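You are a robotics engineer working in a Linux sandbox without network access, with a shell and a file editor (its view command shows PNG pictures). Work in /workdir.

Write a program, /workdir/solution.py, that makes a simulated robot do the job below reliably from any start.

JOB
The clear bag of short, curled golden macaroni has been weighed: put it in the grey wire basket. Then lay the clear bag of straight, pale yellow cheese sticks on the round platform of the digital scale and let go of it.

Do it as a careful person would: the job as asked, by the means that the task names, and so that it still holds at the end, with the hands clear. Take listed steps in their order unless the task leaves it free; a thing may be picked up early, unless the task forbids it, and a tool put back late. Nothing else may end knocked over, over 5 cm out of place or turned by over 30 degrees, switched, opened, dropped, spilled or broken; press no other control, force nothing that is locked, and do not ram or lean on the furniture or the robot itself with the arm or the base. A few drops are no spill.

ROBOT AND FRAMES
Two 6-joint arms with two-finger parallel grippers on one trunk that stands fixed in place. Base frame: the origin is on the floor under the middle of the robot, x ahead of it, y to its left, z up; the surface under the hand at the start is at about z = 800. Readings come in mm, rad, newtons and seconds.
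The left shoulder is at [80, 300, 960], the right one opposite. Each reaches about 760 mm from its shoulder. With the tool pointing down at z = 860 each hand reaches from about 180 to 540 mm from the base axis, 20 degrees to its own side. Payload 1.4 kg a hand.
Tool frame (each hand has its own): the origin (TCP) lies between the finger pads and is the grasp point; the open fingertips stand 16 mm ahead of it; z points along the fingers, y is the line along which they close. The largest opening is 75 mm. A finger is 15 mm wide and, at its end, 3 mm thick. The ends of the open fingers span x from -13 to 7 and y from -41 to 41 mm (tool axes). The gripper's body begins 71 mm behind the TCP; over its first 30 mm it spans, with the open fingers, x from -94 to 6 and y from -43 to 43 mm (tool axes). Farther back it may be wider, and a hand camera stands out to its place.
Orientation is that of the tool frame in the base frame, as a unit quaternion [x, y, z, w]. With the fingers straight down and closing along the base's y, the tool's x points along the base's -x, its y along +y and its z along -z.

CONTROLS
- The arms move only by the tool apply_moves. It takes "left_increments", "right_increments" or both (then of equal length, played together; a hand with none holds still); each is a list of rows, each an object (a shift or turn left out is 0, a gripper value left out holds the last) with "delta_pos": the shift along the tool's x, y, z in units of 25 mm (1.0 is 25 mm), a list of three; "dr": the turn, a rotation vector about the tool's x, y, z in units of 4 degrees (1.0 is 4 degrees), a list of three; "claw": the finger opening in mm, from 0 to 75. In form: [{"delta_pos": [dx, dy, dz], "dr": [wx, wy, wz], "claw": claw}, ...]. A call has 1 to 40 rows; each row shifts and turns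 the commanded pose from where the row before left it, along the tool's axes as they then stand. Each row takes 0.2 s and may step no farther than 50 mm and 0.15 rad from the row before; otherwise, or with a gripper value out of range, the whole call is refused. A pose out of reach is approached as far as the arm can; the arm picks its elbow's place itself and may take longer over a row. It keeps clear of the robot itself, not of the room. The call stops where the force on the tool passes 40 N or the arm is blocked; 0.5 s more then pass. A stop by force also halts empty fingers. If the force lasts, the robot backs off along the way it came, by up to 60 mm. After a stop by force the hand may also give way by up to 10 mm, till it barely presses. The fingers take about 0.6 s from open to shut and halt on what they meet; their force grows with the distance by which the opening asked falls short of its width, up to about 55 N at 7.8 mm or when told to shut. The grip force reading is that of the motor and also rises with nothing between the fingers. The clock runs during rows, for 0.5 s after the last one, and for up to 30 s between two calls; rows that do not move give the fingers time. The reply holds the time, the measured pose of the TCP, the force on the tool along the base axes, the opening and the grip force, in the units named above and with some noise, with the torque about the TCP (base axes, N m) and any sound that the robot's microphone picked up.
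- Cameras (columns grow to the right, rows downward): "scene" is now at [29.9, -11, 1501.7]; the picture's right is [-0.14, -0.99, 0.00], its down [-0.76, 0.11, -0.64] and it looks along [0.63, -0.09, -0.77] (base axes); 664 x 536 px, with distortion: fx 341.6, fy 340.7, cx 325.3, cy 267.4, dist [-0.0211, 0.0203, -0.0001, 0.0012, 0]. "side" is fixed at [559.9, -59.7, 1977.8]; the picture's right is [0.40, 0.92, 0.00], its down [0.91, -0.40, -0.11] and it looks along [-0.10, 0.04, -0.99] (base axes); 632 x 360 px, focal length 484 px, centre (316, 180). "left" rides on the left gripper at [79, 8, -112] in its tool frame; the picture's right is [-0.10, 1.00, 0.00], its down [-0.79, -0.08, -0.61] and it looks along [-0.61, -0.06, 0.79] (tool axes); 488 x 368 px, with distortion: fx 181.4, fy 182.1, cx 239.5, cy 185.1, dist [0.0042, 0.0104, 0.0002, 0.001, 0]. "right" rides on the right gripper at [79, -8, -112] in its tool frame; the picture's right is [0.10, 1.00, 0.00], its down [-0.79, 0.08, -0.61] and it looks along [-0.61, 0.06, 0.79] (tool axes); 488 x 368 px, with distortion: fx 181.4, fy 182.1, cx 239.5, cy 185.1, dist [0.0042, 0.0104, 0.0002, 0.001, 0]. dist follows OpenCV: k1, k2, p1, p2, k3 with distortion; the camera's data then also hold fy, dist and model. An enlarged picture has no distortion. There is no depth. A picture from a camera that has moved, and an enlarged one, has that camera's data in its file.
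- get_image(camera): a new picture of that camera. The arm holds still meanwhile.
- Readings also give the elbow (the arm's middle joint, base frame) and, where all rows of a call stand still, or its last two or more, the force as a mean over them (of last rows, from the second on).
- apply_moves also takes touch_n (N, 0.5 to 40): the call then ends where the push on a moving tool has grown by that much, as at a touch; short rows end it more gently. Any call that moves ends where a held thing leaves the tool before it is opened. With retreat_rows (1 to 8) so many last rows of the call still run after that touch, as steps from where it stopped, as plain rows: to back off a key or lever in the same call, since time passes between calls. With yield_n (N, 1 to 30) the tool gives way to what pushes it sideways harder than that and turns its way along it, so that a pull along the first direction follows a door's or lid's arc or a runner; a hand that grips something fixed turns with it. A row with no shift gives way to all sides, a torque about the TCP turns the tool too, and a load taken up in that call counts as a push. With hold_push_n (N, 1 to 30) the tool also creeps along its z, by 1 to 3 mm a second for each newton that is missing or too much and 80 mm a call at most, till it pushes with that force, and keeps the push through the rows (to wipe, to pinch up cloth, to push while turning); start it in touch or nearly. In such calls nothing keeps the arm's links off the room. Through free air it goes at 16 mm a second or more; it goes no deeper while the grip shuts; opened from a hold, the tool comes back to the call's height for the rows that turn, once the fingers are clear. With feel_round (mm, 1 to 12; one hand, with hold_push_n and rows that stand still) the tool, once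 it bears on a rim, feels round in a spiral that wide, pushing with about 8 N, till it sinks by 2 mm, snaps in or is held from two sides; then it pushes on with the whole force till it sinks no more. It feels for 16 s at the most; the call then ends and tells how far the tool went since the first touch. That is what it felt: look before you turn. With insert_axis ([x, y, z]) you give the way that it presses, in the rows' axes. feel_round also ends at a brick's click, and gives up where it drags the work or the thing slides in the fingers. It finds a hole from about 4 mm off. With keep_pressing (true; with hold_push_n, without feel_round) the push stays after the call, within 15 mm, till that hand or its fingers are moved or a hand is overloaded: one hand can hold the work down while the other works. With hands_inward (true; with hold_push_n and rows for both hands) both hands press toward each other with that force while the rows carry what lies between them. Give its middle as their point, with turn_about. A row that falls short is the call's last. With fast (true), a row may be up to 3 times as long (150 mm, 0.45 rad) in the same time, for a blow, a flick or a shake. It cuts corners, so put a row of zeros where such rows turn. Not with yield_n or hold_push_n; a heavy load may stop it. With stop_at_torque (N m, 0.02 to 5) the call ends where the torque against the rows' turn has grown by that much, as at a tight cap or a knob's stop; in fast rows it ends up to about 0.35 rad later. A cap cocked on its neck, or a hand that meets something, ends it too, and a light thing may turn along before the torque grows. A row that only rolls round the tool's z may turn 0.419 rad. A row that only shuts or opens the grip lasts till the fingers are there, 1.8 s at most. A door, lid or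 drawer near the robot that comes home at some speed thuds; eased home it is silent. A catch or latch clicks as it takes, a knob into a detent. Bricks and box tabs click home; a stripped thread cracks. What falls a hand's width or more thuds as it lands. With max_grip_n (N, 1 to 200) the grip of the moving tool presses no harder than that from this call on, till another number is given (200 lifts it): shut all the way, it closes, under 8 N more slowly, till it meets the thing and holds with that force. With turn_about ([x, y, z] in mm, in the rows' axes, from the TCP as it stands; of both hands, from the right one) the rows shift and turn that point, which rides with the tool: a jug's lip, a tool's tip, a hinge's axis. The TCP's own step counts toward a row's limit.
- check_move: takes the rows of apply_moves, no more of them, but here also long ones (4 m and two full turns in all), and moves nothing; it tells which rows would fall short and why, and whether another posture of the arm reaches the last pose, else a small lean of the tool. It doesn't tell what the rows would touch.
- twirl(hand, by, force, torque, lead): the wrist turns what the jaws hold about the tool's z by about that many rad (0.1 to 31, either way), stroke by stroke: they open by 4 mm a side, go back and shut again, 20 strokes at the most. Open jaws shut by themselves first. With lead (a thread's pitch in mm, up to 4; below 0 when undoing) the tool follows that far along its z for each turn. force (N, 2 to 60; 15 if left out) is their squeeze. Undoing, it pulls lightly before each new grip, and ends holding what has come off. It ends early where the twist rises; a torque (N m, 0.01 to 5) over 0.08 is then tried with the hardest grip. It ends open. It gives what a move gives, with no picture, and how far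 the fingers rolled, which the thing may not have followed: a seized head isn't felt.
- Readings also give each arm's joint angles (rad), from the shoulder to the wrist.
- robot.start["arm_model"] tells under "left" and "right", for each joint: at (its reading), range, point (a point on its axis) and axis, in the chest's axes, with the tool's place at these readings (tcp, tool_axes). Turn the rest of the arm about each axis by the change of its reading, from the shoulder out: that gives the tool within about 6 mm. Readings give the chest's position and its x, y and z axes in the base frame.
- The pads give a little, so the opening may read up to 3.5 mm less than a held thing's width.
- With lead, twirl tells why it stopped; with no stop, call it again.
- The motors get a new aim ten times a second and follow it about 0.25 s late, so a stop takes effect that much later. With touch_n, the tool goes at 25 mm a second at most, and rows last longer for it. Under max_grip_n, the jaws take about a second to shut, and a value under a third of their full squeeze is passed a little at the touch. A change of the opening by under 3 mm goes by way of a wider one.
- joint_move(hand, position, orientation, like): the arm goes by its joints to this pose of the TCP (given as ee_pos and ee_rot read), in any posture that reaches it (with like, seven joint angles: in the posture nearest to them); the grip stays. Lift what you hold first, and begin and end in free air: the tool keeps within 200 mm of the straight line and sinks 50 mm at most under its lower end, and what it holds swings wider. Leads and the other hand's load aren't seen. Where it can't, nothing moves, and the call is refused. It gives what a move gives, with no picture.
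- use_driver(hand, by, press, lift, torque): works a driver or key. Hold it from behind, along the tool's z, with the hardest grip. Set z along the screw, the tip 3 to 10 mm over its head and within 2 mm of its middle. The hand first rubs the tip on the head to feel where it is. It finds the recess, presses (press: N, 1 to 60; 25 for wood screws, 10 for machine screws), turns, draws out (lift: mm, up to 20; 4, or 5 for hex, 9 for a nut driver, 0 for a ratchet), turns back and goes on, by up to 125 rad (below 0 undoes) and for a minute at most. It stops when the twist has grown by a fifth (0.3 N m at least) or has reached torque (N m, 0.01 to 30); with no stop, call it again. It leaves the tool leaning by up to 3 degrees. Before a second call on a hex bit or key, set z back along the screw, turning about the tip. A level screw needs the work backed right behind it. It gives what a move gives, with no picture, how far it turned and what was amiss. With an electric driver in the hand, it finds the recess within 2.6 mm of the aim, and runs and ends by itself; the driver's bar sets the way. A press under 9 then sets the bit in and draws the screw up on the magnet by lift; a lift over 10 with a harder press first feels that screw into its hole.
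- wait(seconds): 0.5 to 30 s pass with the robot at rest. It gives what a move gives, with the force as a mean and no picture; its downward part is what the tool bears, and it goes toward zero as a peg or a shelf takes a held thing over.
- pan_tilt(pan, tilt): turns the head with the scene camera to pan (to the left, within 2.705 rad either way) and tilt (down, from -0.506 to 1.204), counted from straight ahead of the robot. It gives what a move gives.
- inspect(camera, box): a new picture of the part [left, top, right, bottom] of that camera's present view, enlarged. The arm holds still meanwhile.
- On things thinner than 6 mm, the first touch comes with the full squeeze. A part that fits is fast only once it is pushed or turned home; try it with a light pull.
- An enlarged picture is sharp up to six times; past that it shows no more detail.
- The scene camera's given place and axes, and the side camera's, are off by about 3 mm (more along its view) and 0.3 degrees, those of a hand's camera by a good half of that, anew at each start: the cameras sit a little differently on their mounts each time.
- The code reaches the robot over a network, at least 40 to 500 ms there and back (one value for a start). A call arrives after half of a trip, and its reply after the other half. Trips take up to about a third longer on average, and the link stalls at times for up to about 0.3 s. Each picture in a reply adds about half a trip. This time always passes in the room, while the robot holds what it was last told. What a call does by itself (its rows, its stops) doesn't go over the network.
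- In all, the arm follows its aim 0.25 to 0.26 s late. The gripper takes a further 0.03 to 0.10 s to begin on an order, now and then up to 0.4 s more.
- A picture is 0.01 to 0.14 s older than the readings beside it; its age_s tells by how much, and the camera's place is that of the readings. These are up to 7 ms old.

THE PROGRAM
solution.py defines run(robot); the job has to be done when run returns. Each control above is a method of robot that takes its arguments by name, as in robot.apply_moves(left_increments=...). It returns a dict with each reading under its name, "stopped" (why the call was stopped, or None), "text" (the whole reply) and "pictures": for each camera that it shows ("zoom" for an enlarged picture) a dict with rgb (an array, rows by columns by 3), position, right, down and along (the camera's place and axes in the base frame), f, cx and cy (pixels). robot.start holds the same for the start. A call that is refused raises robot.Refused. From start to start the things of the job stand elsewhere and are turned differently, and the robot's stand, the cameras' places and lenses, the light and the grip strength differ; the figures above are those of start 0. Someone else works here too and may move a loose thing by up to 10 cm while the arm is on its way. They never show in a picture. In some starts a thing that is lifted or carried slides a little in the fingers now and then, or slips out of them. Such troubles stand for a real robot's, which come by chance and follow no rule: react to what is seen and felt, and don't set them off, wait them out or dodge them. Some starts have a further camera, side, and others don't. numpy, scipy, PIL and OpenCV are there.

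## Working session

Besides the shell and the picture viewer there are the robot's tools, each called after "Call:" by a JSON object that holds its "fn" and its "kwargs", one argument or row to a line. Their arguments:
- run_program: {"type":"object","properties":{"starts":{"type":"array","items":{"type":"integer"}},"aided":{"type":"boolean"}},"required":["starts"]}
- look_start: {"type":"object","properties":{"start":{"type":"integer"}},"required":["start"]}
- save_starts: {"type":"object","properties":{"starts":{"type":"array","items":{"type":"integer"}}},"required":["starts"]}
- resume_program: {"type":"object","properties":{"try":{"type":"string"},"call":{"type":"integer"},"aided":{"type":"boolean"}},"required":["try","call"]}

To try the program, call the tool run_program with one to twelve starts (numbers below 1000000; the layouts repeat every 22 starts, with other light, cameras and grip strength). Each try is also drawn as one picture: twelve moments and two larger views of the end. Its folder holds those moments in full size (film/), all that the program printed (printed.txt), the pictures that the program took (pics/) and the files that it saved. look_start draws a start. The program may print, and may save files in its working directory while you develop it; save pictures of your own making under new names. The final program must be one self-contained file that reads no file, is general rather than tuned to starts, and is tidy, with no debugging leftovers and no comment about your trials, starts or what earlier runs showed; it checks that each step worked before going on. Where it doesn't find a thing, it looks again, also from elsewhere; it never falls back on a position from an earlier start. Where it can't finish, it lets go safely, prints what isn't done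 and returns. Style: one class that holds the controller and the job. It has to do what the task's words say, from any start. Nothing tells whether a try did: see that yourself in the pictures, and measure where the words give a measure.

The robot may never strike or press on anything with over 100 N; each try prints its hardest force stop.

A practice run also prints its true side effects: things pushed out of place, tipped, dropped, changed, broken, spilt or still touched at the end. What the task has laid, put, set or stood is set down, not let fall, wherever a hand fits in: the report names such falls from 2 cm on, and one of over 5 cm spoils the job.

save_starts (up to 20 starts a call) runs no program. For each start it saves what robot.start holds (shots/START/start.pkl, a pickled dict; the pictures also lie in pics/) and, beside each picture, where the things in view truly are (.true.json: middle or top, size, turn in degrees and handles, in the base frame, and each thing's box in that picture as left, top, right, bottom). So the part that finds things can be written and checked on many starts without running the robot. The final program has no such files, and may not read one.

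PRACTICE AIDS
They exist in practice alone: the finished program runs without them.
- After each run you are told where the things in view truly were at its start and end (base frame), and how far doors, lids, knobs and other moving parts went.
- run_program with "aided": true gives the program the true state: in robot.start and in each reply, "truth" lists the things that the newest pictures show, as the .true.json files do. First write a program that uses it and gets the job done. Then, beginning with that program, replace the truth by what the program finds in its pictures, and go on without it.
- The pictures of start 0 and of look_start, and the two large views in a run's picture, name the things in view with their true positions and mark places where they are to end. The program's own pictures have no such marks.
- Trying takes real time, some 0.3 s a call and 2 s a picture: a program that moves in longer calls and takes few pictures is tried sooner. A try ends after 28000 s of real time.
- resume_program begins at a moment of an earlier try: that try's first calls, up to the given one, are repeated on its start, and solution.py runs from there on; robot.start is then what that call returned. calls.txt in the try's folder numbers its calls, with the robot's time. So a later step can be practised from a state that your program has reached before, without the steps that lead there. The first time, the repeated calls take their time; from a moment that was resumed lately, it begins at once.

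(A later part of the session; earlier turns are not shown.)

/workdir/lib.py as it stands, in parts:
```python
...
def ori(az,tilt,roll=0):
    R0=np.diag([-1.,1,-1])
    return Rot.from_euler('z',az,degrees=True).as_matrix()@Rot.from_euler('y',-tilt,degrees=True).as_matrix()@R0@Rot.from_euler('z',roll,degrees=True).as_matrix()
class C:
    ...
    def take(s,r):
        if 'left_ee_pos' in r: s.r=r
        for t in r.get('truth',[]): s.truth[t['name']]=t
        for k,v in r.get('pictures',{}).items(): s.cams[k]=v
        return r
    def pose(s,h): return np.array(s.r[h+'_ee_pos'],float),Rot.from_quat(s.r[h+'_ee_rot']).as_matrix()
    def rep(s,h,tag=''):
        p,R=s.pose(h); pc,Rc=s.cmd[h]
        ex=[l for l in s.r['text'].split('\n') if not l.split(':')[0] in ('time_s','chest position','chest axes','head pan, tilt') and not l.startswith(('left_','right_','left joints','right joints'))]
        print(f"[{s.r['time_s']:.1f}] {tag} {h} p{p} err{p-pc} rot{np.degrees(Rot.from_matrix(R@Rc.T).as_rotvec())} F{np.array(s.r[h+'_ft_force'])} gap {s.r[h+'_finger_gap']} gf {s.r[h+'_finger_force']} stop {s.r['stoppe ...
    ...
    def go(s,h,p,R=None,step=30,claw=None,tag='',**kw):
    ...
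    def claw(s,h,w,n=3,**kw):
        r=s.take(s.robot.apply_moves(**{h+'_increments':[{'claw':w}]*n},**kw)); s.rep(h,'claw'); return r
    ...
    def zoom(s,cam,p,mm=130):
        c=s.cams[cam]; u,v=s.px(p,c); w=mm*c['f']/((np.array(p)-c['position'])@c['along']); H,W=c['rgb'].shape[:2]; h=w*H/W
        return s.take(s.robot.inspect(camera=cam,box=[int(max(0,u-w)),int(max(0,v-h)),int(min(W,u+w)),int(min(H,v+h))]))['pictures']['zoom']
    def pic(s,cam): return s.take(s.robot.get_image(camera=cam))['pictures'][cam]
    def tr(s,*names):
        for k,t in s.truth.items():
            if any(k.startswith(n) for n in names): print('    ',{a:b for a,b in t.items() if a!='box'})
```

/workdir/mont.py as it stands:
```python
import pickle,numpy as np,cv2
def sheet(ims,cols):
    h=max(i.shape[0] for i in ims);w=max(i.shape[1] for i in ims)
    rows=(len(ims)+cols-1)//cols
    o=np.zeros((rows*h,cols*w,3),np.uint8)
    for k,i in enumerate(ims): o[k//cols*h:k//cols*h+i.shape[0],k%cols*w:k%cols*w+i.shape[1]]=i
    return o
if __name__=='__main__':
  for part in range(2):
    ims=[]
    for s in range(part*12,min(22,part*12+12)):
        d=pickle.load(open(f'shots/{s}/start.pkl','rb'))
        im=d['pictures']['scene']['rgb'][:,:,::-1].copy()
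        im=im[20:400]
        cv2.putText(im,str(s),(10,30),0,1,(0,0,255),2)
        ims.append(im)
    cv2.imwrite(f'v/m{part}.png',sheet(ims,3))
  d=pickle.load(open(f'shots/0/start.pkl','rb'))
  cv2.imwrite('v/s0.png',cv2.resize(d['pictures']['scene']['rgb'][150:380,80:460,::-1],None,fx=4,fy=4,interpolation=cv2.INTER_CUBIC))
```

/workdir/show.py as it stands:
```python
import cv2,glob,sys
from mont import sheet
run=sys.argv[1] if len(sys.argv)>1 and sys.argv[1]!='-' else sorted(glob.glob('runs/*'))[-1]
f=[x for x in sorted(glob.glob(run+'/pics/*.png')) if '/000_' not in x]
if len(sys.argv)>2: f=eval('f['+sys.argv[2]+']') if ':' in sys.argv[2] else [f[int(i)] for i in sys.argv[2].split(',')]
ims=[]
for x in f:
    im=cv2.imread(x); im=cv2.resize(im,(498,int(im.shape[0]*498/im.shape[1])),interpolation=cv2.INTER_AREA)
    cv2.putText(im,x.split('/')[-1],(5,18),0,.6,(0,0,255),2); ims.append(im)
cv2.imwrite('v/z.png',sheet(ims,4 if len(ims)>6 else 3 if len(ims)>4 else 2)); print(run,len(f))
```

```bash
cd /workdir && sed -n 286,346p main.py; cat runs/008_start10/detail.txt | cut -c1-220 | head -70
```

```text
        self.state = self.robot.pan_tilt(pan=pan, tilt=0.9)
        self.views["scene"] = self.robot.get_image(camera="scene")["pictures"]["scene"]

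    def look(self, point, radius, camera="scene"):
        """An enlarged, white-balanced picture of the surroundings of a point."""
        view = self.views[camera]
        height, width = view["rgb"].shape[:2]
        u, v, depth = self.camera_matrix(view) @ (point - view["position"])
        half = np.minimum(view["f"] * radius / depth * np.array([1, height / width]), [width / 2, height / 2])
        middle = np.clip([u / depth, v / depth], half, [width, height] - half)
        box = [int(edge) for edge in np.r_[middle - half, middle + half]]
        picture = dict(self.robot.inspect(camera=camera, box=box)["pictures"]["zoom"])
        picture["rgb"] = cv2.GaussianBlur(picture["rgb"].astype(np.float32), (0, 0), 0.6)
        if camera not in self.white:
            self.white[camera] = self.table_white(picture)
        picture["rgb"] /= self.white[camera]
        return picture

    def flatten(self, picture, frame, half, z, pitch):
        """The level plane at height z as seen from above: rows along the frame's x, columns along its y."""
        corner = np.r_[self.from_frame(-half, frame), z] - picture["position"]
        plane = np.column_stack([np.r_[self.unit(frame[2] + 90) * pitch, 0], np.r_[self.unit(frame[2]) * pitch, 0], corner])
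        rows, columns = (2 * half / pitch).astype(int) + 1
        return cv2.warpPerspective(picture["rgb"], self.camera_matrix(picture) @ plane, (columns, rows),
                                   flags=cv2.INTER_LINEAR | cv2.WARP_INVERSE_MAP)

    def table_white(self, picture):
        pixels = self.flatten(picture, np.r_[self.WORK_MIDDLE + [30, 0], 0], np.array([170, 400]), self.TABLE, 4)
        pixels = pixels.reshape(-1, 3)
        pale = pixels[(pixels.min(1) > 0.7 * pixels.max(1)) & (pixels.max(1) < 252)]
        if len(pale) < 100:
            return np.full(3, 255, np.float32)
        return np.median(pale[pale.sum(1) >= np.median(pale.sum(1))], axis=0)

    # ------------------------------------------------------------------ finding things

    def best_frame(self, picture, likeness, middle, half, turns, pitch):
        """The frame within half of the middle at which the likeness peaks, and that peak."""
        best, found = -np.inf, None
        for turn in turns:
            frame = np.r_[middle, turn]
            span = np.ceil(np.abs(self.unit(turn + np.array([0, 90]))) @ half / pitch) * pitch
            scores = likeness(picture, frame, span, pitch)
            peak = np.unravel_index(scores.argmax(), scores.shape)
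            if scores[peak] > best:
                best, found = scores[peak], np.r_[self.from_frame(np.array(peak) * pitch - span, frame), turn]
        return found, best

    def scale_likeness(self, picture, frame, span, pitch):
        """Correlation with the scale's dark panel, its display and its red and blue keys."""
        half = np.array([24, 60])
        points = np.moveaxis(np.mgrid[-24:25:pitch, -60:61:pitch], 0, -1)
        template = np.full(points.shape[:2] + (3,), 0.95, np.float32)
        for y, size, colour in ((0, (17, 56.5), (0.25, 0.31, 0.36)), (24.5, (11, 25), (0.68, 0.8, 0.7)),
                                (-19, (9, 8.5), (1.0, 0.5, 0.58)), (-42, (9, 8.5), (0.58, 0.74, 0.86))):
            inside = np.clip(0.5 - self.outline_distance(points - [0, y], np.array(size), 3) / pitch, 0, 1)
            template += inside[..., None] * (np.array(colour) - template)
        panel = np.r_[self.from_frame(np.array([-100, 0]), frame), frame[2]]
        seen = np.clip(self.flatten(picture, panel, span + half, self.PANEL, pitch), 0.2, 1.1)
        stress_colour = (3 * np.eye(3) - 2 / 3).astype(np.float32)
        return cv2.matchTemplate(cv2.transform(seen, stress_colour), cv2.transform(template, stress_colour),
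      T maca [615.  59. 851.] -90.0 
      T deli [ 560. -180.  875.] 0.0 
      T chee [567. 238. 813.] -92.0 
      T digi [570.  50. 814.] -90.0 
1 pan_tilt _run_code/turn_head
2 get_image _run_code/turn_head
3 [4] park/travel l p[ 300.1  422.7 1035.1] e[ 0.1  2.7 -1.9] ori[20. 10.  0.] F[3 3 2] gap 74.7 gf 0.2   
4 [7] park/travel r p[ 299.3 -418.2 1038. ] e[-0.7  1.8  1. ] ori[-20.  10.   0.] F[2 0 1] gap 74.9 gf 0.0   
5 inspect survey/look
    > best_frame (array([601.,  54.,   0.]), 0.89)
    > best_frame (array([ 561., -175.,    0.]), 0.56)
    > find_bags [{'middle': array([543.3, 242.8]), 'area': np.int64(7068), 'hue': 49.2, 'support': 800.0}, {'middle': array([604.6,  60.5]), 'area': np.int64(10908), 'hue': 44.9, 'support': 836.0}]
    > in_place False
    > plan_descent None
    > plan_descent [ 600.  -174.9 1037.    -1.    42.     0. ] [ 600.  -174.9  821.    -1.    22.     0. ] room 32
    > plan_descent [583.   55.8 966.   26.   48.    0. ] [583.   55.8 852.   26.   42.    0. ] room 31
6 [10] pick_up/set_grip r p[ 299.3 -418.2 1037.9] e[-0.7  1.8  0.9] ori[-20.  10.   0.] F[1 0 1] gap 74.9 gf 0.1   
7 [14] pick_up/travel r p[585.4  53.9 972.2] e[ 2.4 -1.9  6.2] ori[26. 48.  0.] F[-9 -7 -3] gap 74.9 gf 0.0   
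8 inspect still_there/look
    > find_bags [{'middle': array([543. , 242.3]), 'area': np.int64(7040), 'hue': 49.2, 'support': 800.0}, {'middle': array([604.3,  60.7]), 'area': np.int64(10956), 'hue': 44.5, 'support': 836.0}]
    > still_there True
9 [16] g/touch_down r p[582.4  55.6 886.8] e[-0.6 -0.2  6.8] ori[26. 42.  0.] F[3 2 0] gap 74.9 gf 0.1   
10 [17] g/touch_down r p[585.   56.  884.4] e[ 1.7  0.1 11.4] ori[26.  41.8  0. ] F[2 1 2] gap 74.9 gf 0.0   
11 [18] g/touch_down r p[585.9  57.5 876.8] e[ 3.6  1.8 10.8] ori[26.  41.5  0. ] F[4 4 2] gap 74.9 gf 0.1   
12 [19] g/touch_down r p[586.1  57.3 874.8] e[ 5.2  2.4 15.8] ori[26.  40.9  0. ] F[6 4 5] gap 74.8 gf 0.2   
13 [20] g/touch_down r p[585.6  56.8 872.8] e[ 6.2  2.7 20.8] ori[26.  40.4  0. ] F[8 6 5] gap 74.8 gf 0.2   
14 [21] g/touch_down r p[585.1  57.2 869.7] e[ 7.   3.6 24.7] ori[26.  39.9  0. ] F[-8 -6  2] gap 74.8 gf 0.0   
15 [23] g/touch_down r p[586.8  56.3 864.7] e[ 9.8  3.4 26.7] ori[26.  39.5  0. ] F[-10  -6   3] gap 74.8 gf 0.2   
16 [24] g/touch_down r p[587.2  57.7 862.6] e[12.1  5.1 31.6] ori[26. 39.  0.] F[4 2 6] gap 74.8 gf 0.1   
17 [25] g/touch_down r p[586.4  57.6 860.5] e[13.3  5.9 36.5] ori[26.  38.4  0. ] F[6 5 6] gap 74.8 gf 0.0   
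18 [26] g/touch_down r p[586.2  57.4 859.4] e[14.8  6.7 42.4] ori[26.  37.8  0. ] F[1 0 8] gap 74.8 gf 0.0   
      T maca [611.  54. 848.]  lowcorner 841 top 878
    > touch_down True
19 [30] pick_up/set_grip r p[591.8  57.4 861.1] e[20.4  6.7 44.1] ori[26.  37.8  0. ] F[-2 -1  7] gap 4.3 gf 29.8   
20 [33] pick_up/rise r p[583.3  54.6 891.7] e[ 0.3 -1.2  1.7] ori[26. 42.  0.] F[ 1 -1 -1] gap 2.7 gf 28.8   
      T maca [605.  53. 874.]  lowcorner 862 top 898
    > pick_up True
    > plan_descent [ 600.  -174.9 1037.    -1.    42.     0. ] [ 600.  -174.9  821.    -1.    22.     0. ] room 32
21 [36] deliver/travel r p[ 596.  -172.1 1023.4] e[ -4.    2.8 -13.6] ori[-1. 42.  0.] F[-2 -1 -2] gap 3.2 gf 30.1   
      T maca [ 615. -177. 1004.]  lowcorner 980 top 1030
    > holding True
22 inspect place_has_moved/look
    > best_frame (array([ 560., -175.,    0.]), 0.5)
    > place_has_moved False
23 [40] g/touch_down r p[ 598.7 -172.5  847.8] e[-1.3  2.4 -1.2] ori[-1. 22.  0.] F[3 1 2] gap 2.3 gf 27.4   
      T maca [ 612. -175.  828.]  lowcorner 808 top 865
24 [41] g/touch_down r p[ 599.4 -171.5  843.1] e[-1.3  4.6  1.1] ori[-1. 22.  0.] F[-2  0  1] gap 2.3 gf 27.2   
25 [42] g/touch_down r p[ 599.6 -170.8  837. ] e[-1.4  7.   2. ] ori[-1. 22.  0.] F[7 2 4] gap 2.8 gf 28.9   
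      T maca [ 613. -174.  822.]  lowcorner 809 top 853
26 [43] g/touch_down r p[ 600.6 -170.8  835.4] e[-0.6  9.   7.4] ori[-1. 22.  0.] F[3 2 3] gap 2.8 gf 27.5   
27 [44] g/touch_down r p[ 600.9 -170.7  833.1] e[ 0.  11.2 12.1] ori[-1.  21.9  0. ] F[6 4 4] gap 2.8 gf 28.3   
28 [45] g/touch_down r p[ 601.2 -171.5  831.8] e[ 0.8 12.5 17.8] ori[-1.  21.7  0. ] F[4 3 6] gap 2.8 gf 28.3   
    > touch_down True
29 [46] deliver/let_go r p[ 601.  -169.8  835.9] e[ 1.   5.1 10.1] ori[-1. 22.  0.] F[-16  -4   0] gap 2.8 gf 27.5   
30 [48] let_go/set_grip r p[ 602.1 -174.6  834.2] e[2.1 0.3 8.4] ori[-1. 22.  0.] F[2 0 2] gap 74.6 gf 0.0   
      T maca [ 627. -149.  819.]  lowcorner 808 top 844
31 [52] let_go/rise r p[ 598.6 -175.5 1025.7] e[ -1.4  -0.6 -11.3] ori[-1. 42.  0.] F[-3  0 -2] gap 74.9 gf 0.4   
      T maca [ 625. -149. 1014.]  lowcorner 990 top 1037
32 [56] park/travel r p[ 301.1 -419.6 1033.6] e[ 1.1  0.4 -3.4] ori[-20.  10.   0.] F[0 1 0] gap 74.9 gf 0.1   
      T maca [ 330. -397. 1014.]  lowcorner 973 top 1060
33 inspect survey/look
    > best_frame (array([602.,  54.,   0.]), 0.89)
    > best_frame (array([ 561., -175.,    0.]), 0.58)
    > find_bags [{'middle': array([ 483.4, -478.9]), 'area': np.int64(1596), 'hue': 44.7, 'support': 800.0}, {'middle': array([543.3, 242.8]), 'area': np.int64(7056), 'hue': 49.1, 'support': 800.0}]
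    > in_place False
    > plan_descent [ 600.  -174.9 1037.    -1.    42.     0. ] [ 600.  -174.9  821.    -1.    22.     0. ] room 32
    > plan_descent None
    > plan_descent [ 483.4 -478.9  930.   -22.9    6.     0. ] [ 483.4 -478.9  816.   -22.9    0.     0. ] room 64
34 [59] pick_up/set_grip r p[ 301.4 -419.3 1033.6] e[ 1.4  0.7 -3.4] ori[-20.  10.   0.] F[3 0 0] gap 74.9 gf 0.0   
      T maca [ 235. -342.   13.]  lowcorner 2 top 32
```

```bash
cd /workdir && cat runs/008_start3/detail.txt | cut -c1-220 | head -70; ls runs/008_start10 runs/009_start10 runs/009_start10/pics
```

```text
      T maca [565.  59. 851.] -90.0 
      T deli [ 510. -180.  875.] 0.0 
      T chee [502. 362. 813.] 42.0 
      T digi [520.  50. 814.] -90.0 
1 pan_tilt _run_code/turn_head
2 get_image _run_code/turn_head
3 [4] park/travel l p[ 298.3  419.3 1037.1] e[-1.7 -0.7  0.1] ori[20. 10.  0.] F[4 1 1] gap 75.2 gf 0.0   
4 [7] park/travel r p[ 301.1 -418.7 1037.7] e[1.1 1.3 0.7] ori[-20.  10.   0.] F[ 2 -1  2] gap 75.0 gf 0.1   
5 inspect survey/look
    > best_frame (array([548.,  48.,   0.]), 0.89)
    > best_frame (array([ 506., -182.,    0.]), 0.54)
    > find_bags [{'middle': array([508.7, 339.3]), 'area': np.int64(7744), 'hue': 50.2, 'support': 800.0}, {'middle': array([552.8,  53.5]), 'area': np.int64(10780), 'hue': 45.8, 'support': 836.0}]
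    > in_place False
    > plan_descent None
    > plan_descent [ 506.  -182.  1037.    -0.2   22.     0. ] [ 506.  -182.   821.    -0.2    0.     0. ] room 32
    > plan_descent [545.   49.3 966.   28.1  40.    0. ] [545.   49.3 852.   28.1  34.    0. ] room 35
6 [9] pick_up/set_grip r p[ 301.  -418.7 1037.6] e[1.  1.3 0.6] ori[-20.  10.   0.] F[ 2 -1  2] gap 75.0 gf 0.1   
7 [13] pick_up/travel r p[547.   44.9 971.2] e[ 2.  -4.4  5.2] ori[28.1 40.   0. ] F[-3 -3 -1] gap 75.0 gf 0.1   
8 inspect still_there/look
    > find_bags [{'middle': array([552.2,  53.1]), 'area': np.int64(10796), 'hue': 45.6, 'support': 836.0}]
    > still_there True
9 [15] g/touch_down r p[544.8  48.4 886.3] e[-0.2 -0.9  6.3] ori[28.1 34.   0. ] F[-11  -9  -2] gap 75.0 gf 0.0   
10 [16] g/touch_down r p[545.9  48.9 882. ] e[ 0.9 -0.8  9. ] ori[28.1 33.8  0. ] F[-7 -6  0] gap 75.0 gf 0.0   
11 [17] g/touch_down r p[547.1  49.8 876.9] e[ 2.5 -0.1 10.9] ori[28.1 33.5  0. ] F[-3 -2  2] gap 75.0 gf 0.2   
12 [18] g/touch_down r p[546.9  49.6 872.1] e[ 3.4 -0.1 13.1] ori[28.1 33.1  0. ] F[-4 -1  1] gap 75.0 gf 0.0   
13 [19] g/touch_down r p[547.2  49.9 869.1] e[ 4.7  0.4 17.1] ori[28.1 32.8  0. ] F[-8 -6  2] gap 75.0 gf 0.1   
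14 [20] g/touch_down r p[547.5  50.9 865. ] e[ 6.1  1.7 20. ] ori[28.1 32.4  0. ] F[3 2 5] gap 74.9 gf 0.0   
15 [21] g/touch_down r p[546.7  50.3 862. ] e[ 6.6  1.9 24. ] ori[28.1 31.9  0. ] F[6 3 8] gap 74.9 gf 0.1   
16 [22] g/touch_down r p[547.3  48.8 860.6] e[ 8.1  0.9 29.6] ori[28.1 31.6  0. ] F[-11  -8   4] gap 74.9 gf 0.2   
      T maca [560.  55. 849.]  lowcorner 839 top 873
17 [23] g/touch_down r p[547.7  50.2 858.5] e[ 9.6  2.1 34.5] ori[28.1 31.4  0. ] F[2 3 8] gap 74.9 gf 0.1   
18 [24] g/touch_down r p[551.2  53.1 857.9] e[14.5  5.4 40.9] ori[28.1 31.1  0. ] F[ 3  2 10] gap 74.9 gf 0.1   
    > touch_down True
19 [29] pick_up/set_grip r p[556.3  53.7 860.7] e[19.6  6.  43.7] ori[28.1 31.1  0. ] F[-1 -1  9] gap 6.7 gf 27.8   
      T maca [574.  54. 850.]  lowcorner 840 top 874
20 [32] pick_up/rise r p[543.1  47.2 888.4] e[-1.9 -2.1 -1.6] ori[28.1 34.   0. ] F[-10  -7  -2] gap 4.6 gf 30.5   
      T maca [558.  50. 873.]  lowcorner 863 top 897
    > pick_up True
    > plan_descent [ 506.  -182.  1037.    -0.2   22.     0. ] [ 506.  -182.   821.    -0.2    0.     0. ] room 32
21 [35] deliver/travel r p[ 507.1 -183.  1034.5] e[ 1.1 -1.  -2.5] ori[-0.2 22.   0. ] F[3 1 1] gap 4.8 gf 30.9   
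      T maca [ 520. -184. 1017.]  lowcorner 986 top 1046
    > holding True
22 inspect place_has_moved/look
    > best_frame (array([ 506., -183.,    0.]), 0.49)
    > place_has_moved False
23 [38] g/touch_down r p[ 505.2 -182.5  853.8] e[-0.8 -0.5  4.8] ori[-0.2  0.   0. ] F[6 2 2] gap 4.7 gf 32.7   
      T maca [ 516. -183.  836.]  lowcorner 806 top 872
24 [39] g/touch_down r p[ 506.7 -182.4  849.6] e[ 0.3 -0.7  7.6] ori[-0.2 -0.2  0. ] F[0 0 1] gap 4.7 gf 32.2   
25 [40] g/touch_down r p[ 504.7 -182.9  841.2] e[-1.3 -1.3  6.2] ori[-0.2 -0.5  0. ] F[-8 -1  1] gap 4.7 gf 32.0   
      T maca [ 517. -182.  826.]  lowcorner 806 top 853
26 [41] g/touch_down r p[ 505.2 -183.2  838.1] e[-1.5 -2.1 10.1] ori[-0.2 -0.3  0. ] F[ 0 -1  2] gap 4.7 gf 32.9   
27 [42] g/touch_down r p[ 504.5 -183.2  832.8] e[-2.6 -2.7 11.8] ori[-0.2 -0.2  0. ] F[3 1 4] gap 4.7 gf 32.7   
      T maca [ 517. -183.  820.]  lowcorner 806 top 846
28 [43] g/touch_down r p[ 503.8 -182.8  829.8] e[-4.  -2.9 15.8] ori[-0.2  0.   0. ] F[6 1 6] gap 4.9 gf 32.2   
    > touch_down True
29 [44] deliver/let_go r p[ 503.6 -183.5  831.3] e[-2.4 -1.5  7.5] ori[-0.2  0.   0. ] F[2 0 3] gap 4.9 gf 31.9   
30 [46] let_go/set_grip r p[ 502.5 -182.8  833.1] e[-3.5 -0.8  9.3] ori[-0.2  0.   0. ] F[-4 -1  0] gap 74.9 gf 0.1   
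      T maca [ 519. -206.  823.]  lowcorner 820 top 845
31 [51] let_go/rise r p[ 505.2 -182.7 1029.8] e[-0.8 -0.7 -7.2] ori[-0.2 22.   0. ] F[5 1 2] gap 74.9 gf 0.0   
      T maca [ 523. -206. 1018.]  lowcorner 994 top 1055
32 [54] park/travel r p[ 301.3 -421.6 1037.6] e[ 1.3 -1.6  0.6] ori[-20.  10.   0.] F[3 0 1] gap 74.9 gf 0.0   
      T maca [ 481. -214.  819.]  lowcorner 810 top 841
33 inspect survey/look
    > best_frame (array([549.,  48.,   0.]), 0.89)
    > best_frame (array([ 505., -182.,    0.]), 0.5)
    > find_bags [{'middle': array([ 475.4, -218.7]), 'area': np.int64(6848), 'hue': 45.8, 'support': 805.0}, {'middle': array([508.7, 339.3]), 'area': np.int64(7736), 'hue': 50.2, 'support': 800.0}]
    > in_place True
34 inspect survey/look
    > best_frame (array([549.,  48.,   0.]), 0.89)
    > best_frame (array([ 505., -182.,    0.]), 0.51)
runs/008_start10:
calls.txt
detail.txt
film
film.png
log.pkl
pics
printed.txt
solution.py

runs/009_start10:
calls.txt
film
film.png
pics
printed.txt
solution.py

runs/009_start10/pics:
040_scene.json
040_scene.png
041_right.json
041_right.png
042_zoom.json
042_zoom.png
044_right.json
044_right.png
045_zoom.json
045_zoom.png
```

```bash
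cd /workdir && cat > e5.py <<'EOF'
def run(robot):
    c=C(robot); h='right'
    c.pic('scene'); p=c.pose(h)[0]; c.tr('maca')
    c.zoom('right',p,60) if False else None
    c.pic('right'); c.zoom('right',p+c.pose(h)[1][:,2]*10,70)
    for w in (10,20,40,75):
        c.claw(h,w,2,max_grip_n=30); c.zoom('right',p+c.pose(h)[1][:,2]*10,70); print(c.truth[[k for k in c.truth if k.startswith('maca')][0]]['centre'])
    c.go(h,p+[0,0,70],step=10)
    c.pic('right'); c.zoom('scene',p+[0,0,50],130); c.tr('maca')
EOF
cat lib.py e5.py > solution.py
```

```text
(no output)
```

Call:
{"fn": "resume_program", "kwargs": {
  "try": "008_start10",
  "call": 23,
  "aided": true
}}

```text
start 10: the program ran to its end; ended at 48 s after 14 calls; force stops 0; side effects: none; picture: runs/010_start10/film.png
truly, at the start (base frame, mm): macaroni snack bag middle [615.0, 59.0, 851.0], turned -90.0 degrees; delivery basket middle [560.0, -180.0, 875.0], turned 0.0 degrees; cheese stick bag middle [567.0, 238.0, 813.0], turned -92.0 degrees; round scale platform middle [600.0, 50.0, 831.0], turned -90.0 degrees; power key middle [500.0, 31.0, 826.0], slid to -0.0 (shut 0.0, open 2.0); digital scale middle [570.0, 50.0, 814.0], turned -90.0 degrees; tare key middle [500.0, 8.0, 826.0], slid to -0.0 (shut 0.0, open 2.0); round flowered jar middle [619.0, -568.0, 886.0], turned 110.0 degrees; see-through lid middle [713.0, -391.0, 806.0], turned -42.0 degrees; bucket lid middle [622.0, -572.0, 981.0], turned -90.0 degrees
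truly, at the end (base frame, mm): macaroni snack bag middle [614.0, -151.0, 818.0]; delivery basket middle [560.0, -180.0, 875.0], turned 0.0 degrees; cheese stick bag middle [567.0, 238.0, 813.0], turned -92.0 degrees; round scale platform middle [601.0, 51.0, 831.0], turned -91.0 degrees; spiral cracker middle [761.0, -165.0, 816.0], turned -80.0 degrees; spiral cracker middle [783.0, -162.0, 823.0], turned 29.0 degrees; tare key middle [500.0, 8.0, 826.0], slid to -0.0 (shut 0.0, open 2.0); spiral cracker middle [808.0, -211.0, 816.0], turned -5.0 degrees; spiral cracker middle [812.0, -185.0, 821.0], turned -20.0 degrees; spiral cracker middle [812.0, -161.0, 816.0], turned 10.0 degrees; power key middle [500.0, 31.0, 826.0], slid to -0.0 (shut 0.0, open 2.0); digital scale middle [570.0, 50.0, 814.0], turned -90.0 degrees; spiral cracker middle [836.0, -179.0, 827.0], turned 5.0 degrees; see-through lid middle [713.0, -391.0, 806.0], turned -42.0 degrees; cracker crumb middle [795.0, -326.0, 803.0], turned -90.0 degrees; zip bag bundle middle [847.0, -209.0, 806.0], turned -91.0 degrees
truly, parts that move: power key slides from 0 (shut) to 2 (open) mm: -0 at the start, -0 to -0 on the way, -0 at the end; tare key slides from 0 (shut) to 2 (open) mm: -0 at the start, -0 to -0 on the way, -0 at the end; tape roll turns from 0 (shut) to 360 (open) degrees: 0 at the start, 0 to 0 on the way, 0 at the end
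     {'name': 'macaroni snack bag', 'centre': [612.0, -175.0, 828.0], 'corners': [[690.0, -129.0, 809.0], [577.0, -116.0, 852.0], [547.0, -228.0, 849.0], [638.0, -246.0, 808.0]], 'top_z': 865.0}
[41.4] claw right p[ 598.2 -171.6  848.9] err[-0.5  0.7  0.9] rot[ 0.3 -0.  -0.4] F[-6.  -1.5 -1.3] gap 10.1 gf 6.1 stop None []
[613.0, -175.0, 827.0]
[42.9] claw right p[ 598.3 -171.3  848.9] err[-0.4  1.   0.9] rot[ 0.7  0.1 -0.5] F[-1.3  0.2  1.4] gap 19.6 gf 0.0 stop None []
[613.0, -176.0, 827.0]
[44.3] claw right p[ 597.1 -172.7  848.8] err[-1.6 -0.4  0.8] rot[ 0.1  0.3 -0.6] F[-8.  -1.7 -1.3] gap 39.3 gf 0.1 stop None []
[617.0, -164.0, 826.0]
[45.8] claw right p[ 597.2 -173.9  845.3] err[-1.5 -1.6 -2.7] rot[ 0.   0.4 -0.7] F[3.5 1.6 0.4] gap 75.0 gf 0.0 stop None []
[616.0, -150.0, 818.0]
[47.8]  right p[ 597.5 -174.1  903.2] err[ -1.2  -1.8 -14.8] rot[ 0.3 -0.7 -0.8] F[-5.9 -1.4 -0.5] gap 75.0 gf 0.0 stop None ["right hand out of reach, approached as far as the arm can: row 6 (row 6: the arm can't take that pose from this posture; short by 11.0 mm and 0.0 rad)"]
     {'name': 'macaroni snack bag', 'centre': [614.0, -151.0, 818.0], 'corners': [[684.0, -92.0, 809.0], [554.0, -91.0, 813.0], [546.0, -213.0, 828.0], [671.0, -217.0, 815.0]], 'top_z': 839.0}
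```

```bash
cd /workdir && python show.py && ls runs/010_start10/pics
```

```text
runs/010_start10 9
031_scene.json
031_scene.png
032_right.json
032_right.png
033_zoom.json
033_zoom.png
035_zoom.json
035_zoom.png
037_zoom.json
037_zoom.png
039_zoom.json
039_zoom.png
042_zoom.json
042_zoom.png
044_right.json
044_right.png
045_zoom.json
045_zoom.png
```

View /workdir/v/z.png

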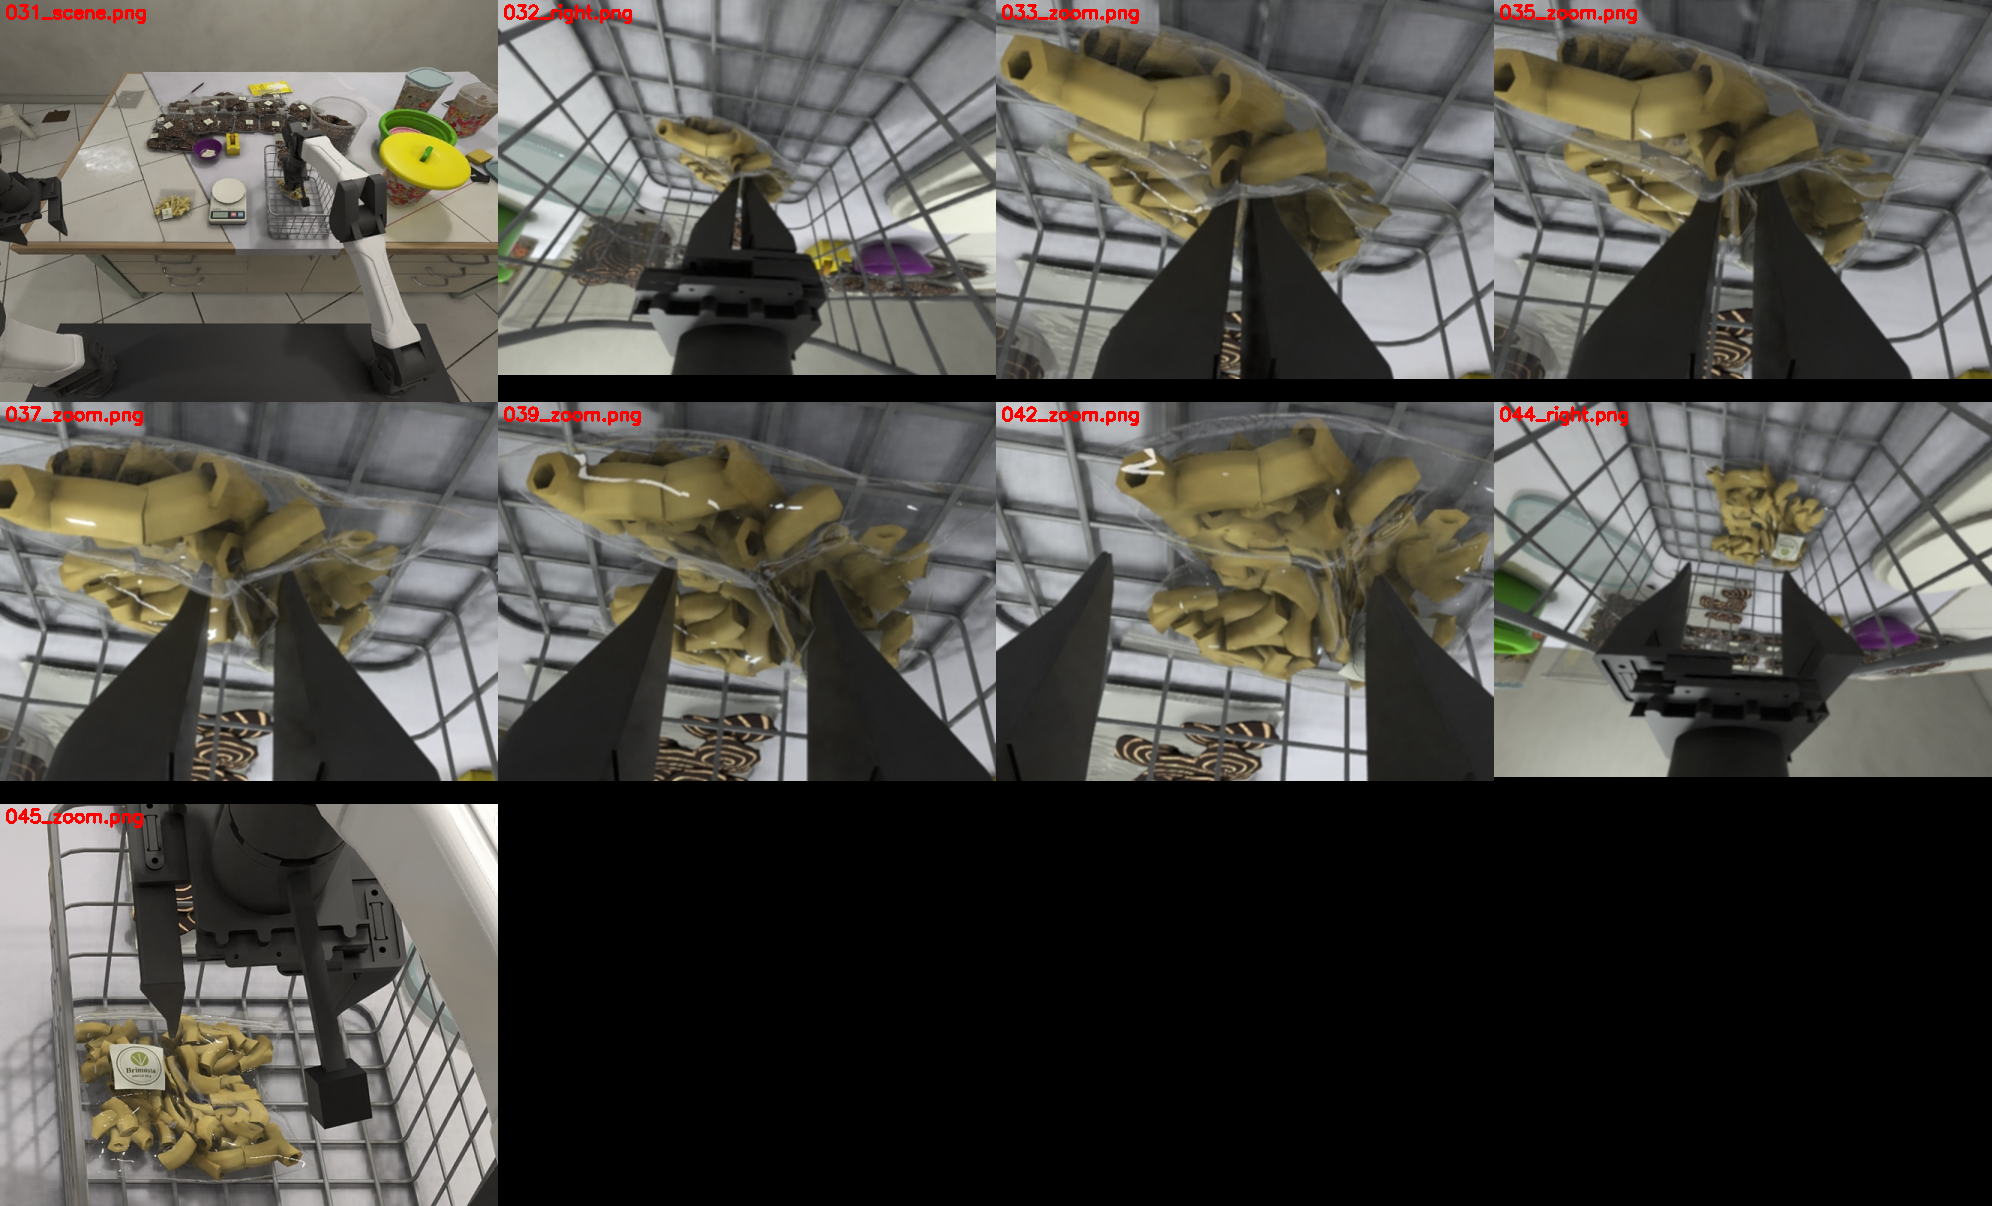

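```bash
cd /workdir && cat > e5.py <<'EOF'
def run(robot):
    c=C(robot); h='right'
    def m(tag):
        c.pic('scene'); t=c.truth[[k for k in c.truth if k.startswith('maca')][0]]; print('   BAG',tag,t['centre'],[k[2] for k in t['corners']],t['top_z'])
    m('start'); p,R=c.pose(h)
    c.go(h,p+[0,0,35],step=8); m('up35')
    p,R=c.pose(h); c.pic('right')
    c.zoom('right',p+R[:,2]*10+R[:,1]*37,40); c.zoom('scene',p+R[:,2]*10+R[:,1]*37,70)
    if 'side' in c.cams: c.zoom('side',p,100)
    c.claw(h,40,2); m('claw40'); c.zoom('right',p+R[:,2]*10,60)
    c.claw(h,75,2); m('claw75'); c.zoom('right',p+R[:,2]*10,60)
    # quick shake along z
    rows=[{'delta_pos':[0,0,-1.2]},{'delta_pos':[0,0,0]},{'delta_pos':[0,0,1.2]},{'delta_pos':[0,0,0]}]*2
    c.take(robot.apply_moves(right_increments=rows,fast=True)); c.rep(h,'shake'); m('shake'); c.zoom('right',p+R[:,2]*10,60)
EOF
cat lib.py e5.py > solution.py
```

```text
(no output)
```

Call:
{"fn": "resume_program", "kwargs": {
  "try": "008_start10",
  "call": 30,
  "aided": true
}}

```text
start 10: the program ran to its end; ended at 57 s after 15 calls; force stops 0; side effects: none; picture: runs/011_start10/film.png
truly, at the start (base frame, mm): macaroni snack bag middle [615.0, 59.0, 851.0], turned -90.0 degrees; delivery basket middle [560.0, -180.0, 875.0], turned 0.0 degrees; cheese stick bag middle [567.0, 238.0, 813.0], turned -92.0 degrees; round scale platform middle [600.0, 50.0, 831.0], turned -90.0 degrees; power key middle [500.0, 31.0, 826.0], slid to -0.0 (shut 0.0, open 2.0); digital scale middle [570.0, 50.0, 814.0], turned -90.0 degrees; tare key middle [500.0, 8.0, 826.0], slid to -0.0 (shut 0.0, open 2.0); round flowered jar middle [619.0, -568.0, 886.0], turned 110.0 degrees; see-through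 lid middle [713.0, -391.0, 806.0], turned -42.0 degrees; bucket lid middle [622.0, -572.0, 981.0], turned -90.0 degrees
truly, at the end (base frame, mm): macaroni snack bag middle [620.0, -154.0, 818.0]; delivery basket middle [560.0, -180.0, 875.0], turned 0.0 degrees; cheese stick bag middle [567.0, 238.0, 813.0], turned -92.0 degrees; round scale platform middle [601.0, 51.0, 831.0], turned -91.0 degrees; spiral cracker middle [761.0, -165.0, 816.0], turned -80.0 degrees; spiral cracker middle [783.0, -162.0, 823.0], turned 29.0 degrees; tare key middle [500.0, 8.0, 826.0], slid to -0.0 (shut 0.0, open 2.0); spiral cracker middle [808.0, -211.0, 816.0], turned -5.0 degrees; spiral cracker middle [812.0, -185.0, 821.0], turned -20.0 degrees; spiral cracker middle [812.0, -161.0, 816.0], turned 10.0 degrees; power key middle [500.0, 31.0, 826.0], slid to -0.0 (shut 0.0, open 2.0); digital scale middle [570.0, 50.0, 814.0], turned -90.0 degrees; spiral cracker middle [836.0, -179.0, 827.0], turned 5.0 degrees; see-through lid middle [713.0, -391.0, 806.0], turned -42.0 degrees; cracker crumb middle [795.0, -326.0, 803.0], turned -90.0 degrees; zip bag bundle middle [847.0, -209.0, 806.0], turned -91.0 degrees
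truly, parts that move: power key slides from 0 (shut) to 2 (open) mm: -0 at the start, -0 to -0 on the way, -0 at the end; tare key slides from 0 (shut) to 2 (open) mm: -0 at the start, -0 to -0 on the way, -0 at the end
   BAG start [627.0, -149.0, 818.0] [822.0, 809.0, 814.0, 837.0] 844.0
[49.3]  right p[ 599.9 -176.6  861.3] err[-2.2 -1.8 -8.3] rot[-0.6  0.5 -0. ] F[-10.6  -2.9  -1.8] gap 74.7 gf 0.0 stop None []
   BAG up35 [624.0, -149.0, 842.0] [845.0, 820.0, 838.0, 856.0] 863.0
[52.5] claw right p[ 598.8 -175.3  859.5] err[ -3.3  -0.5 -10.1] rot[-0.4  0.9  0.4] F[-12.8  -3.8   0.8] gap 42.4 gf 7.8 stop stopped in row 2 (right hand): the held thing left the tool; the commanded pose is now the measured one ['stopped in row 2 (right hand): the held thing left the tool; the commanded pose is now the measured one']
   BAG claw40 [623.0, -158.0, 843.0] [840.0, 844.0, 837.0, 848.0] 867.0
[54.2] claw right p[ 598.9 -176.7  861.3] err[-3.2 -1.9 -8.3] rot[-0.6  1.   0.1] F[-8.  -1.4 -1.2] gap 74.9 gf 0.0 stop None []
   BAG claw75 [621.0, -154.0, 818.0] [806.0, 815.0, 831.0, 815.0] 848.0
[56.9] shake right p[ 600.4 -174.9  867.5] err[-1.7 -0.1 -2.1] rot[-0.2  0.2 -0. ] F[-3.7 -0.7  0.2] gap 74.9 gf 0.2 stop None []
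   BAG shake [620.0, -154.0, 818.0] [814.0, 807.0, 813.0, 836.0] 843.0
```

```bash
cd /workdir && python - <<'EOF'
import cv2,glob
from mont import sheet
f=[x for x in sorted(glob.glob('runs/011_start10/pics/*.png')) if 'scene' not in x]
print(f)
ims=[]
for x in f:
    im=cv2.imread(x); im=cv2.resize(im,(640,int(im.shape[0]*640/im.shape[1]))); cv2.putText(im,x.split('/')[-1],(5,18),0,.6,(0,0,255),2); ims.append(im)
cv2.imwrite('v/z.png',sheet(ims,3))
EOF
```

```text
['runs/011_start10/pics/043_right.png', 'runs/011_start10/pics/044_zoom.png', 'runs/011_start10/pics/045_zoom.png', 'runs/011_start10/pics/048_zoom.png', 'runs/011_start10/pics/051_zoom.png', 'runs/011_start10/pics/054_zoom.png']
```

View /workdir/v/z.png

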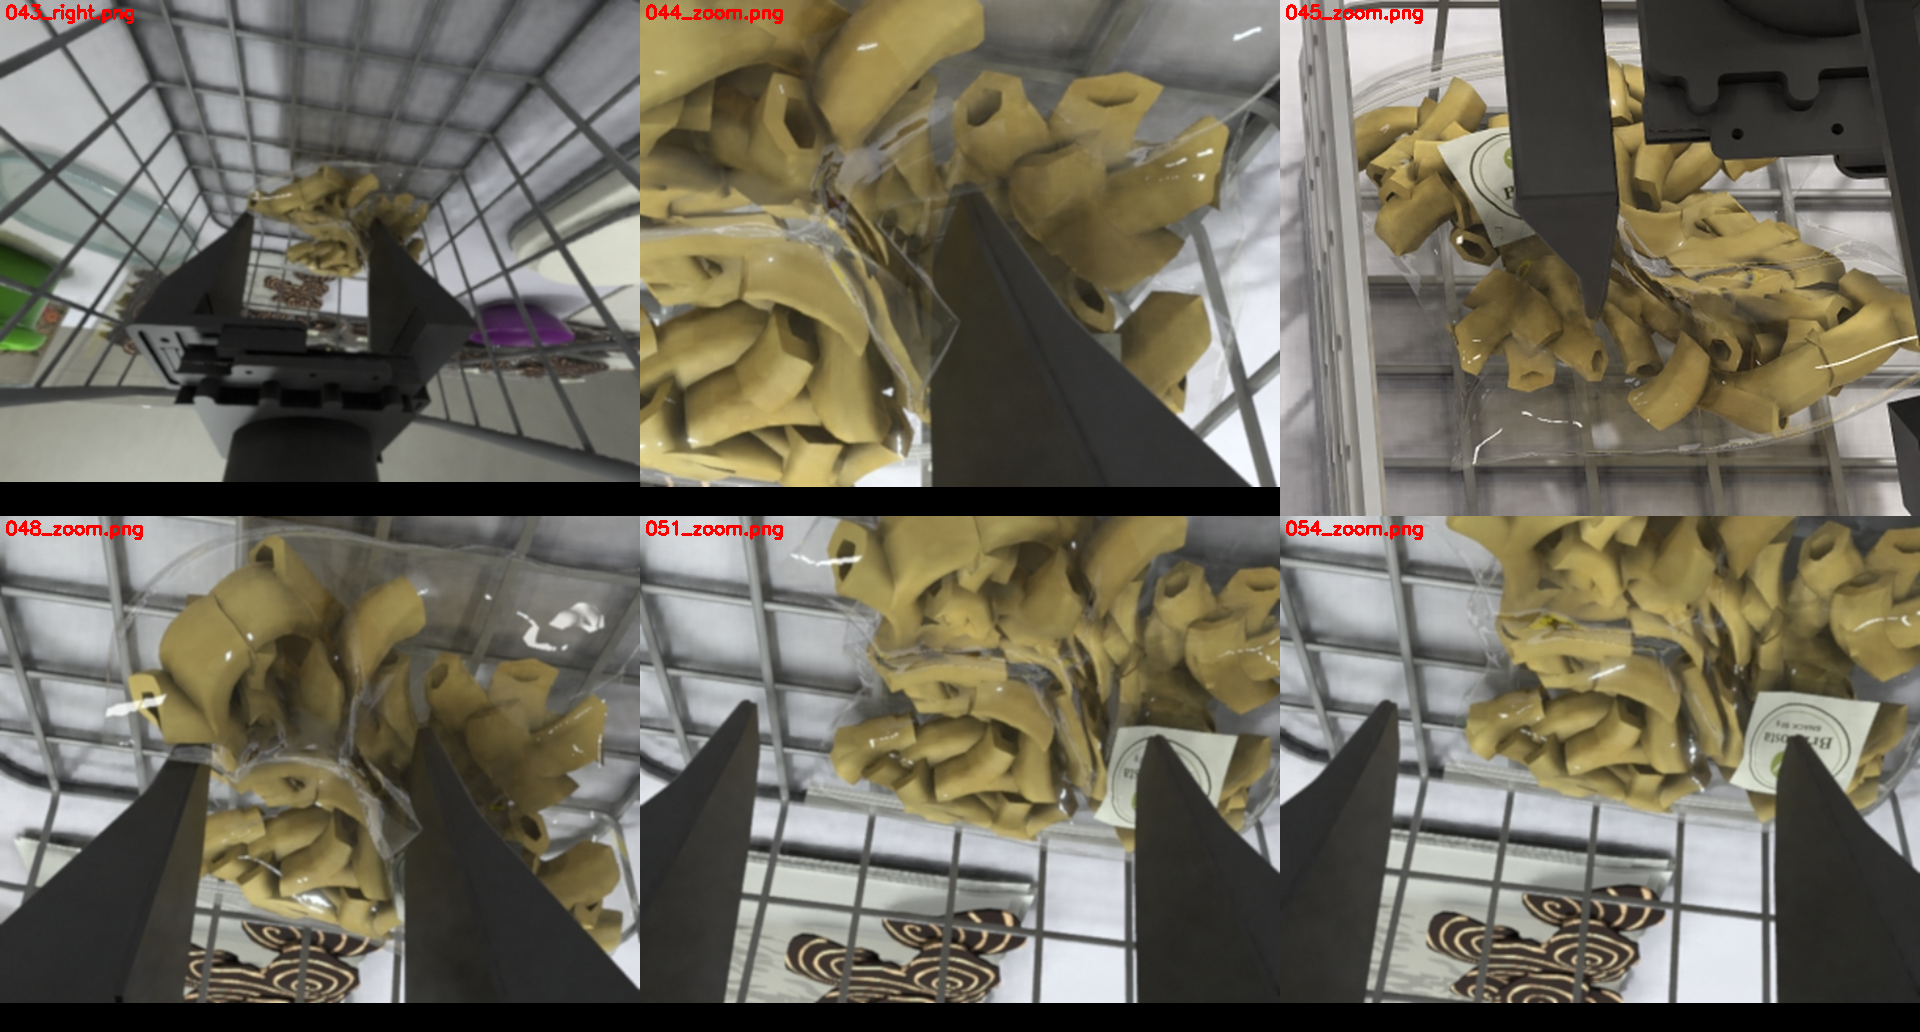

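```bash
cd /workdir && cat > e5.py <<'EOF'
def run(robot):
    c=C(robot); h='right'
    def m(tag):
        c.pic('scene'); t=c.truth[[k for k in c.truth if k.startswith('maca')][0]]; print('   BAG',tag,t['centre'],[k[2] for k in t['corners']],t['top_z'])
    p,R=c.pose(h); c.cmd[h]=(p-[14.8,6.7,42.4],ori(26,37.8))
    c.zoom('right',p+R[:,2]*10,70)
    for w in (60,50,40):
        c.claw(h,w,2,max_grip_n=30); c.zoom('right',p+R[:,2]*10,70)
    c.go(h,[583,55.8,900],ori(26,42),step=8); m('up'); p,R=c.pose(h); c.zoom('right',p+R[:,2]*10,70); c.zoom('scene',p,100)
    c.go(h,[583,0,930],ori(26,46),step=36);c.go(h,[583,55.8,900],ori(26,42),step=36); m('swing')
    c.go(h,[583,55.8,868],ori(26,42),step=8); m('down')
    c.claw(h,75,2); m('open')
    c.go(h,[583,55.8,920],ori(26,44),step=10); m('up'); p,R=c.pose(h); c.zoom('right',p+R[:,2]*10,90); c.zoom('scene',[600,50,850],100)
EOF
cat lib.py e5.py > solution.py
cat > showz.py <<'EOF'
import cv2,glob,sys
from mont import sheet
run=sys.argv[1] if len(sys.argv)>1 and sys.argv[1]!='-' else sorted(glob.glob('runs/*'))[-1]
f=[x for x in sorted(glob.glob(run+'/pics/*.png')) if 'scene' not in x and '/000_' not in x]
ims=[]
for x in f:
    im=cv2.imread(x); im=cv2.resize(im,(400,int(im.shape[0]*400/im.shape[1])),interpolation=cv2.INTER_AREA); cv2.putText(im,x.split('/')[-1],(5,18),0,.6,(0,0,255),2); ims.append(im)
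cv2.imwrite('v/z.png',sheet(ims,4)); print(run,len(f))
EOF
```

```text
(no output)
```

Call:
{"fn": "resume_program", "kwargs": {
  "try": "008_start10",
  "call": 18,
  "aided": true
}}

```text
start 10: the program crashed; ended at 26 s after 0 calls; force stops 0; side effects: macaroni bag is still touched; picture: runs/012_start10/film.png
truly, at the start (base frame, mm): macaroni snack bag middle [615.0, 59.0, 851.0], turned -90.0 degrees; delivery basket middle [560.0, -180.0, 875.0], turned 0.0 degrees; cheese stick bag middle [567.0, 238.0, 813.0], turned -92.0 degrees; round scale platform middle [600.0, 50.0, 831.0], turned -90.0 degrees; power key middle [500.0, 31.0, 826.0], slid to -0.0 (shut 0.0, open 2.0); digital scale middle [570.0, 50.0, 814.0], turned -90.0 degrees; tare key middle [500.0, 8.0, 826.0], slid to -0.0 (shut 0.0, open 2.0); round flowered jar middle [619.0, -568.0, 886.0], turned 110.0 degrees; see-through lid middle [713.0, -391.0, 806.0], turned -42.0 degrees; bucket lid middle [622.0, -572.0, 981.0], turned -90.0 degrees
truly, at the end (base frame, mm): macaroni snack bag middle [611.0, 54.0, 848.0]; delivery basket middle [560.0, -180.0, 875.0], turned 0.0 degrees; cheese stick bag middle [567.0, 238.0, 813.0], turned -92.0 degrees; round scale platform middle [601.0, 51.0, 831.0], turned -91.0 degrees; digital scale middle [570.0, 50.0, 814.0], turned -90.0 degrees; power key middle [500.0, 31.0, 826.0], slid to -0.0 (shut 0.0, open 2.0); tare key middle [500.0, 8.0, 826.0], slid to -0.0 (shut 0.0, open 2.0); snack label middle [815.0, 147.0, 809.0], turned -80.0 degrees; label bowl middle [822.0, 143.0, 822.0], turned -90.0 degrees; snack label middle [826.0, 141.0, 810.0], turned -112.0 degrees; label backing middle [826.0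, 141.0, 810.0], turned -112.0 degrees; spiral cracker middle [761.0, -165.0, 816.0], turned -80.0 degrees; tape dispenser middle [873.0, 44.0, 822.0], turned -86.0 degrees; spiral cracker middle [783.0, -162.0, 823.0], turned 29.0 degrees; tape roll middle [888.0, 45.0, 833.0], turned to 0.0 degrees (shut 0.0, open 360.0); spiral cracker middle [812.0, -161.0, 816.0], turned 10.0 degrees
truly, parts that move: power key slides from 0 (shut) to 2 (open) mm: -0 at the start, -0 to -0 on the way, -0 at the end; tare key slides from 0 (shut) to 2 (open) mm: -0 at the start, -0 to -0 on the way, -0 at the end; tape roll turns from 0 (shut) to 360 (open) degrees: 0 at the start, 0 to 0 on the way, 0 at the end
Traceback (most recent call last):
  File "solution.py", line 60, in run
    c.zoom('right',p+R[:,2]*10,70)
    ~~~~~~^^^^^^^^^^^^^^^^^^^^^^^^
  File "solution.py", line 49, in zoom
    c=s.cams[cam]; u,v=s.px(p,c); w=mm*c['f']/((np.array(p)-c['position'])@c['along']); H,W=c['rgb'].shape[:2]; h=w*H/W
      ~~~~~~^^^^^
KeyError: 'right'
```

```bash
cd /workdir && python showz.py
```

```text
Traceback (most recent call last):
  File "/workdir/showz.py", line 8, in <module>
    cv2.imwrite('v/z.png',sheet(ims,4)); print(run,len(f))
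                          ~~~~~^^^^^^^
  File "/workdir/mont.py", line 3, in sheet
    h=max(i.shape[0] for i in ims);w=max(i.shape[1] for i in ims)
ValueError: max() iterable argument is empty
```

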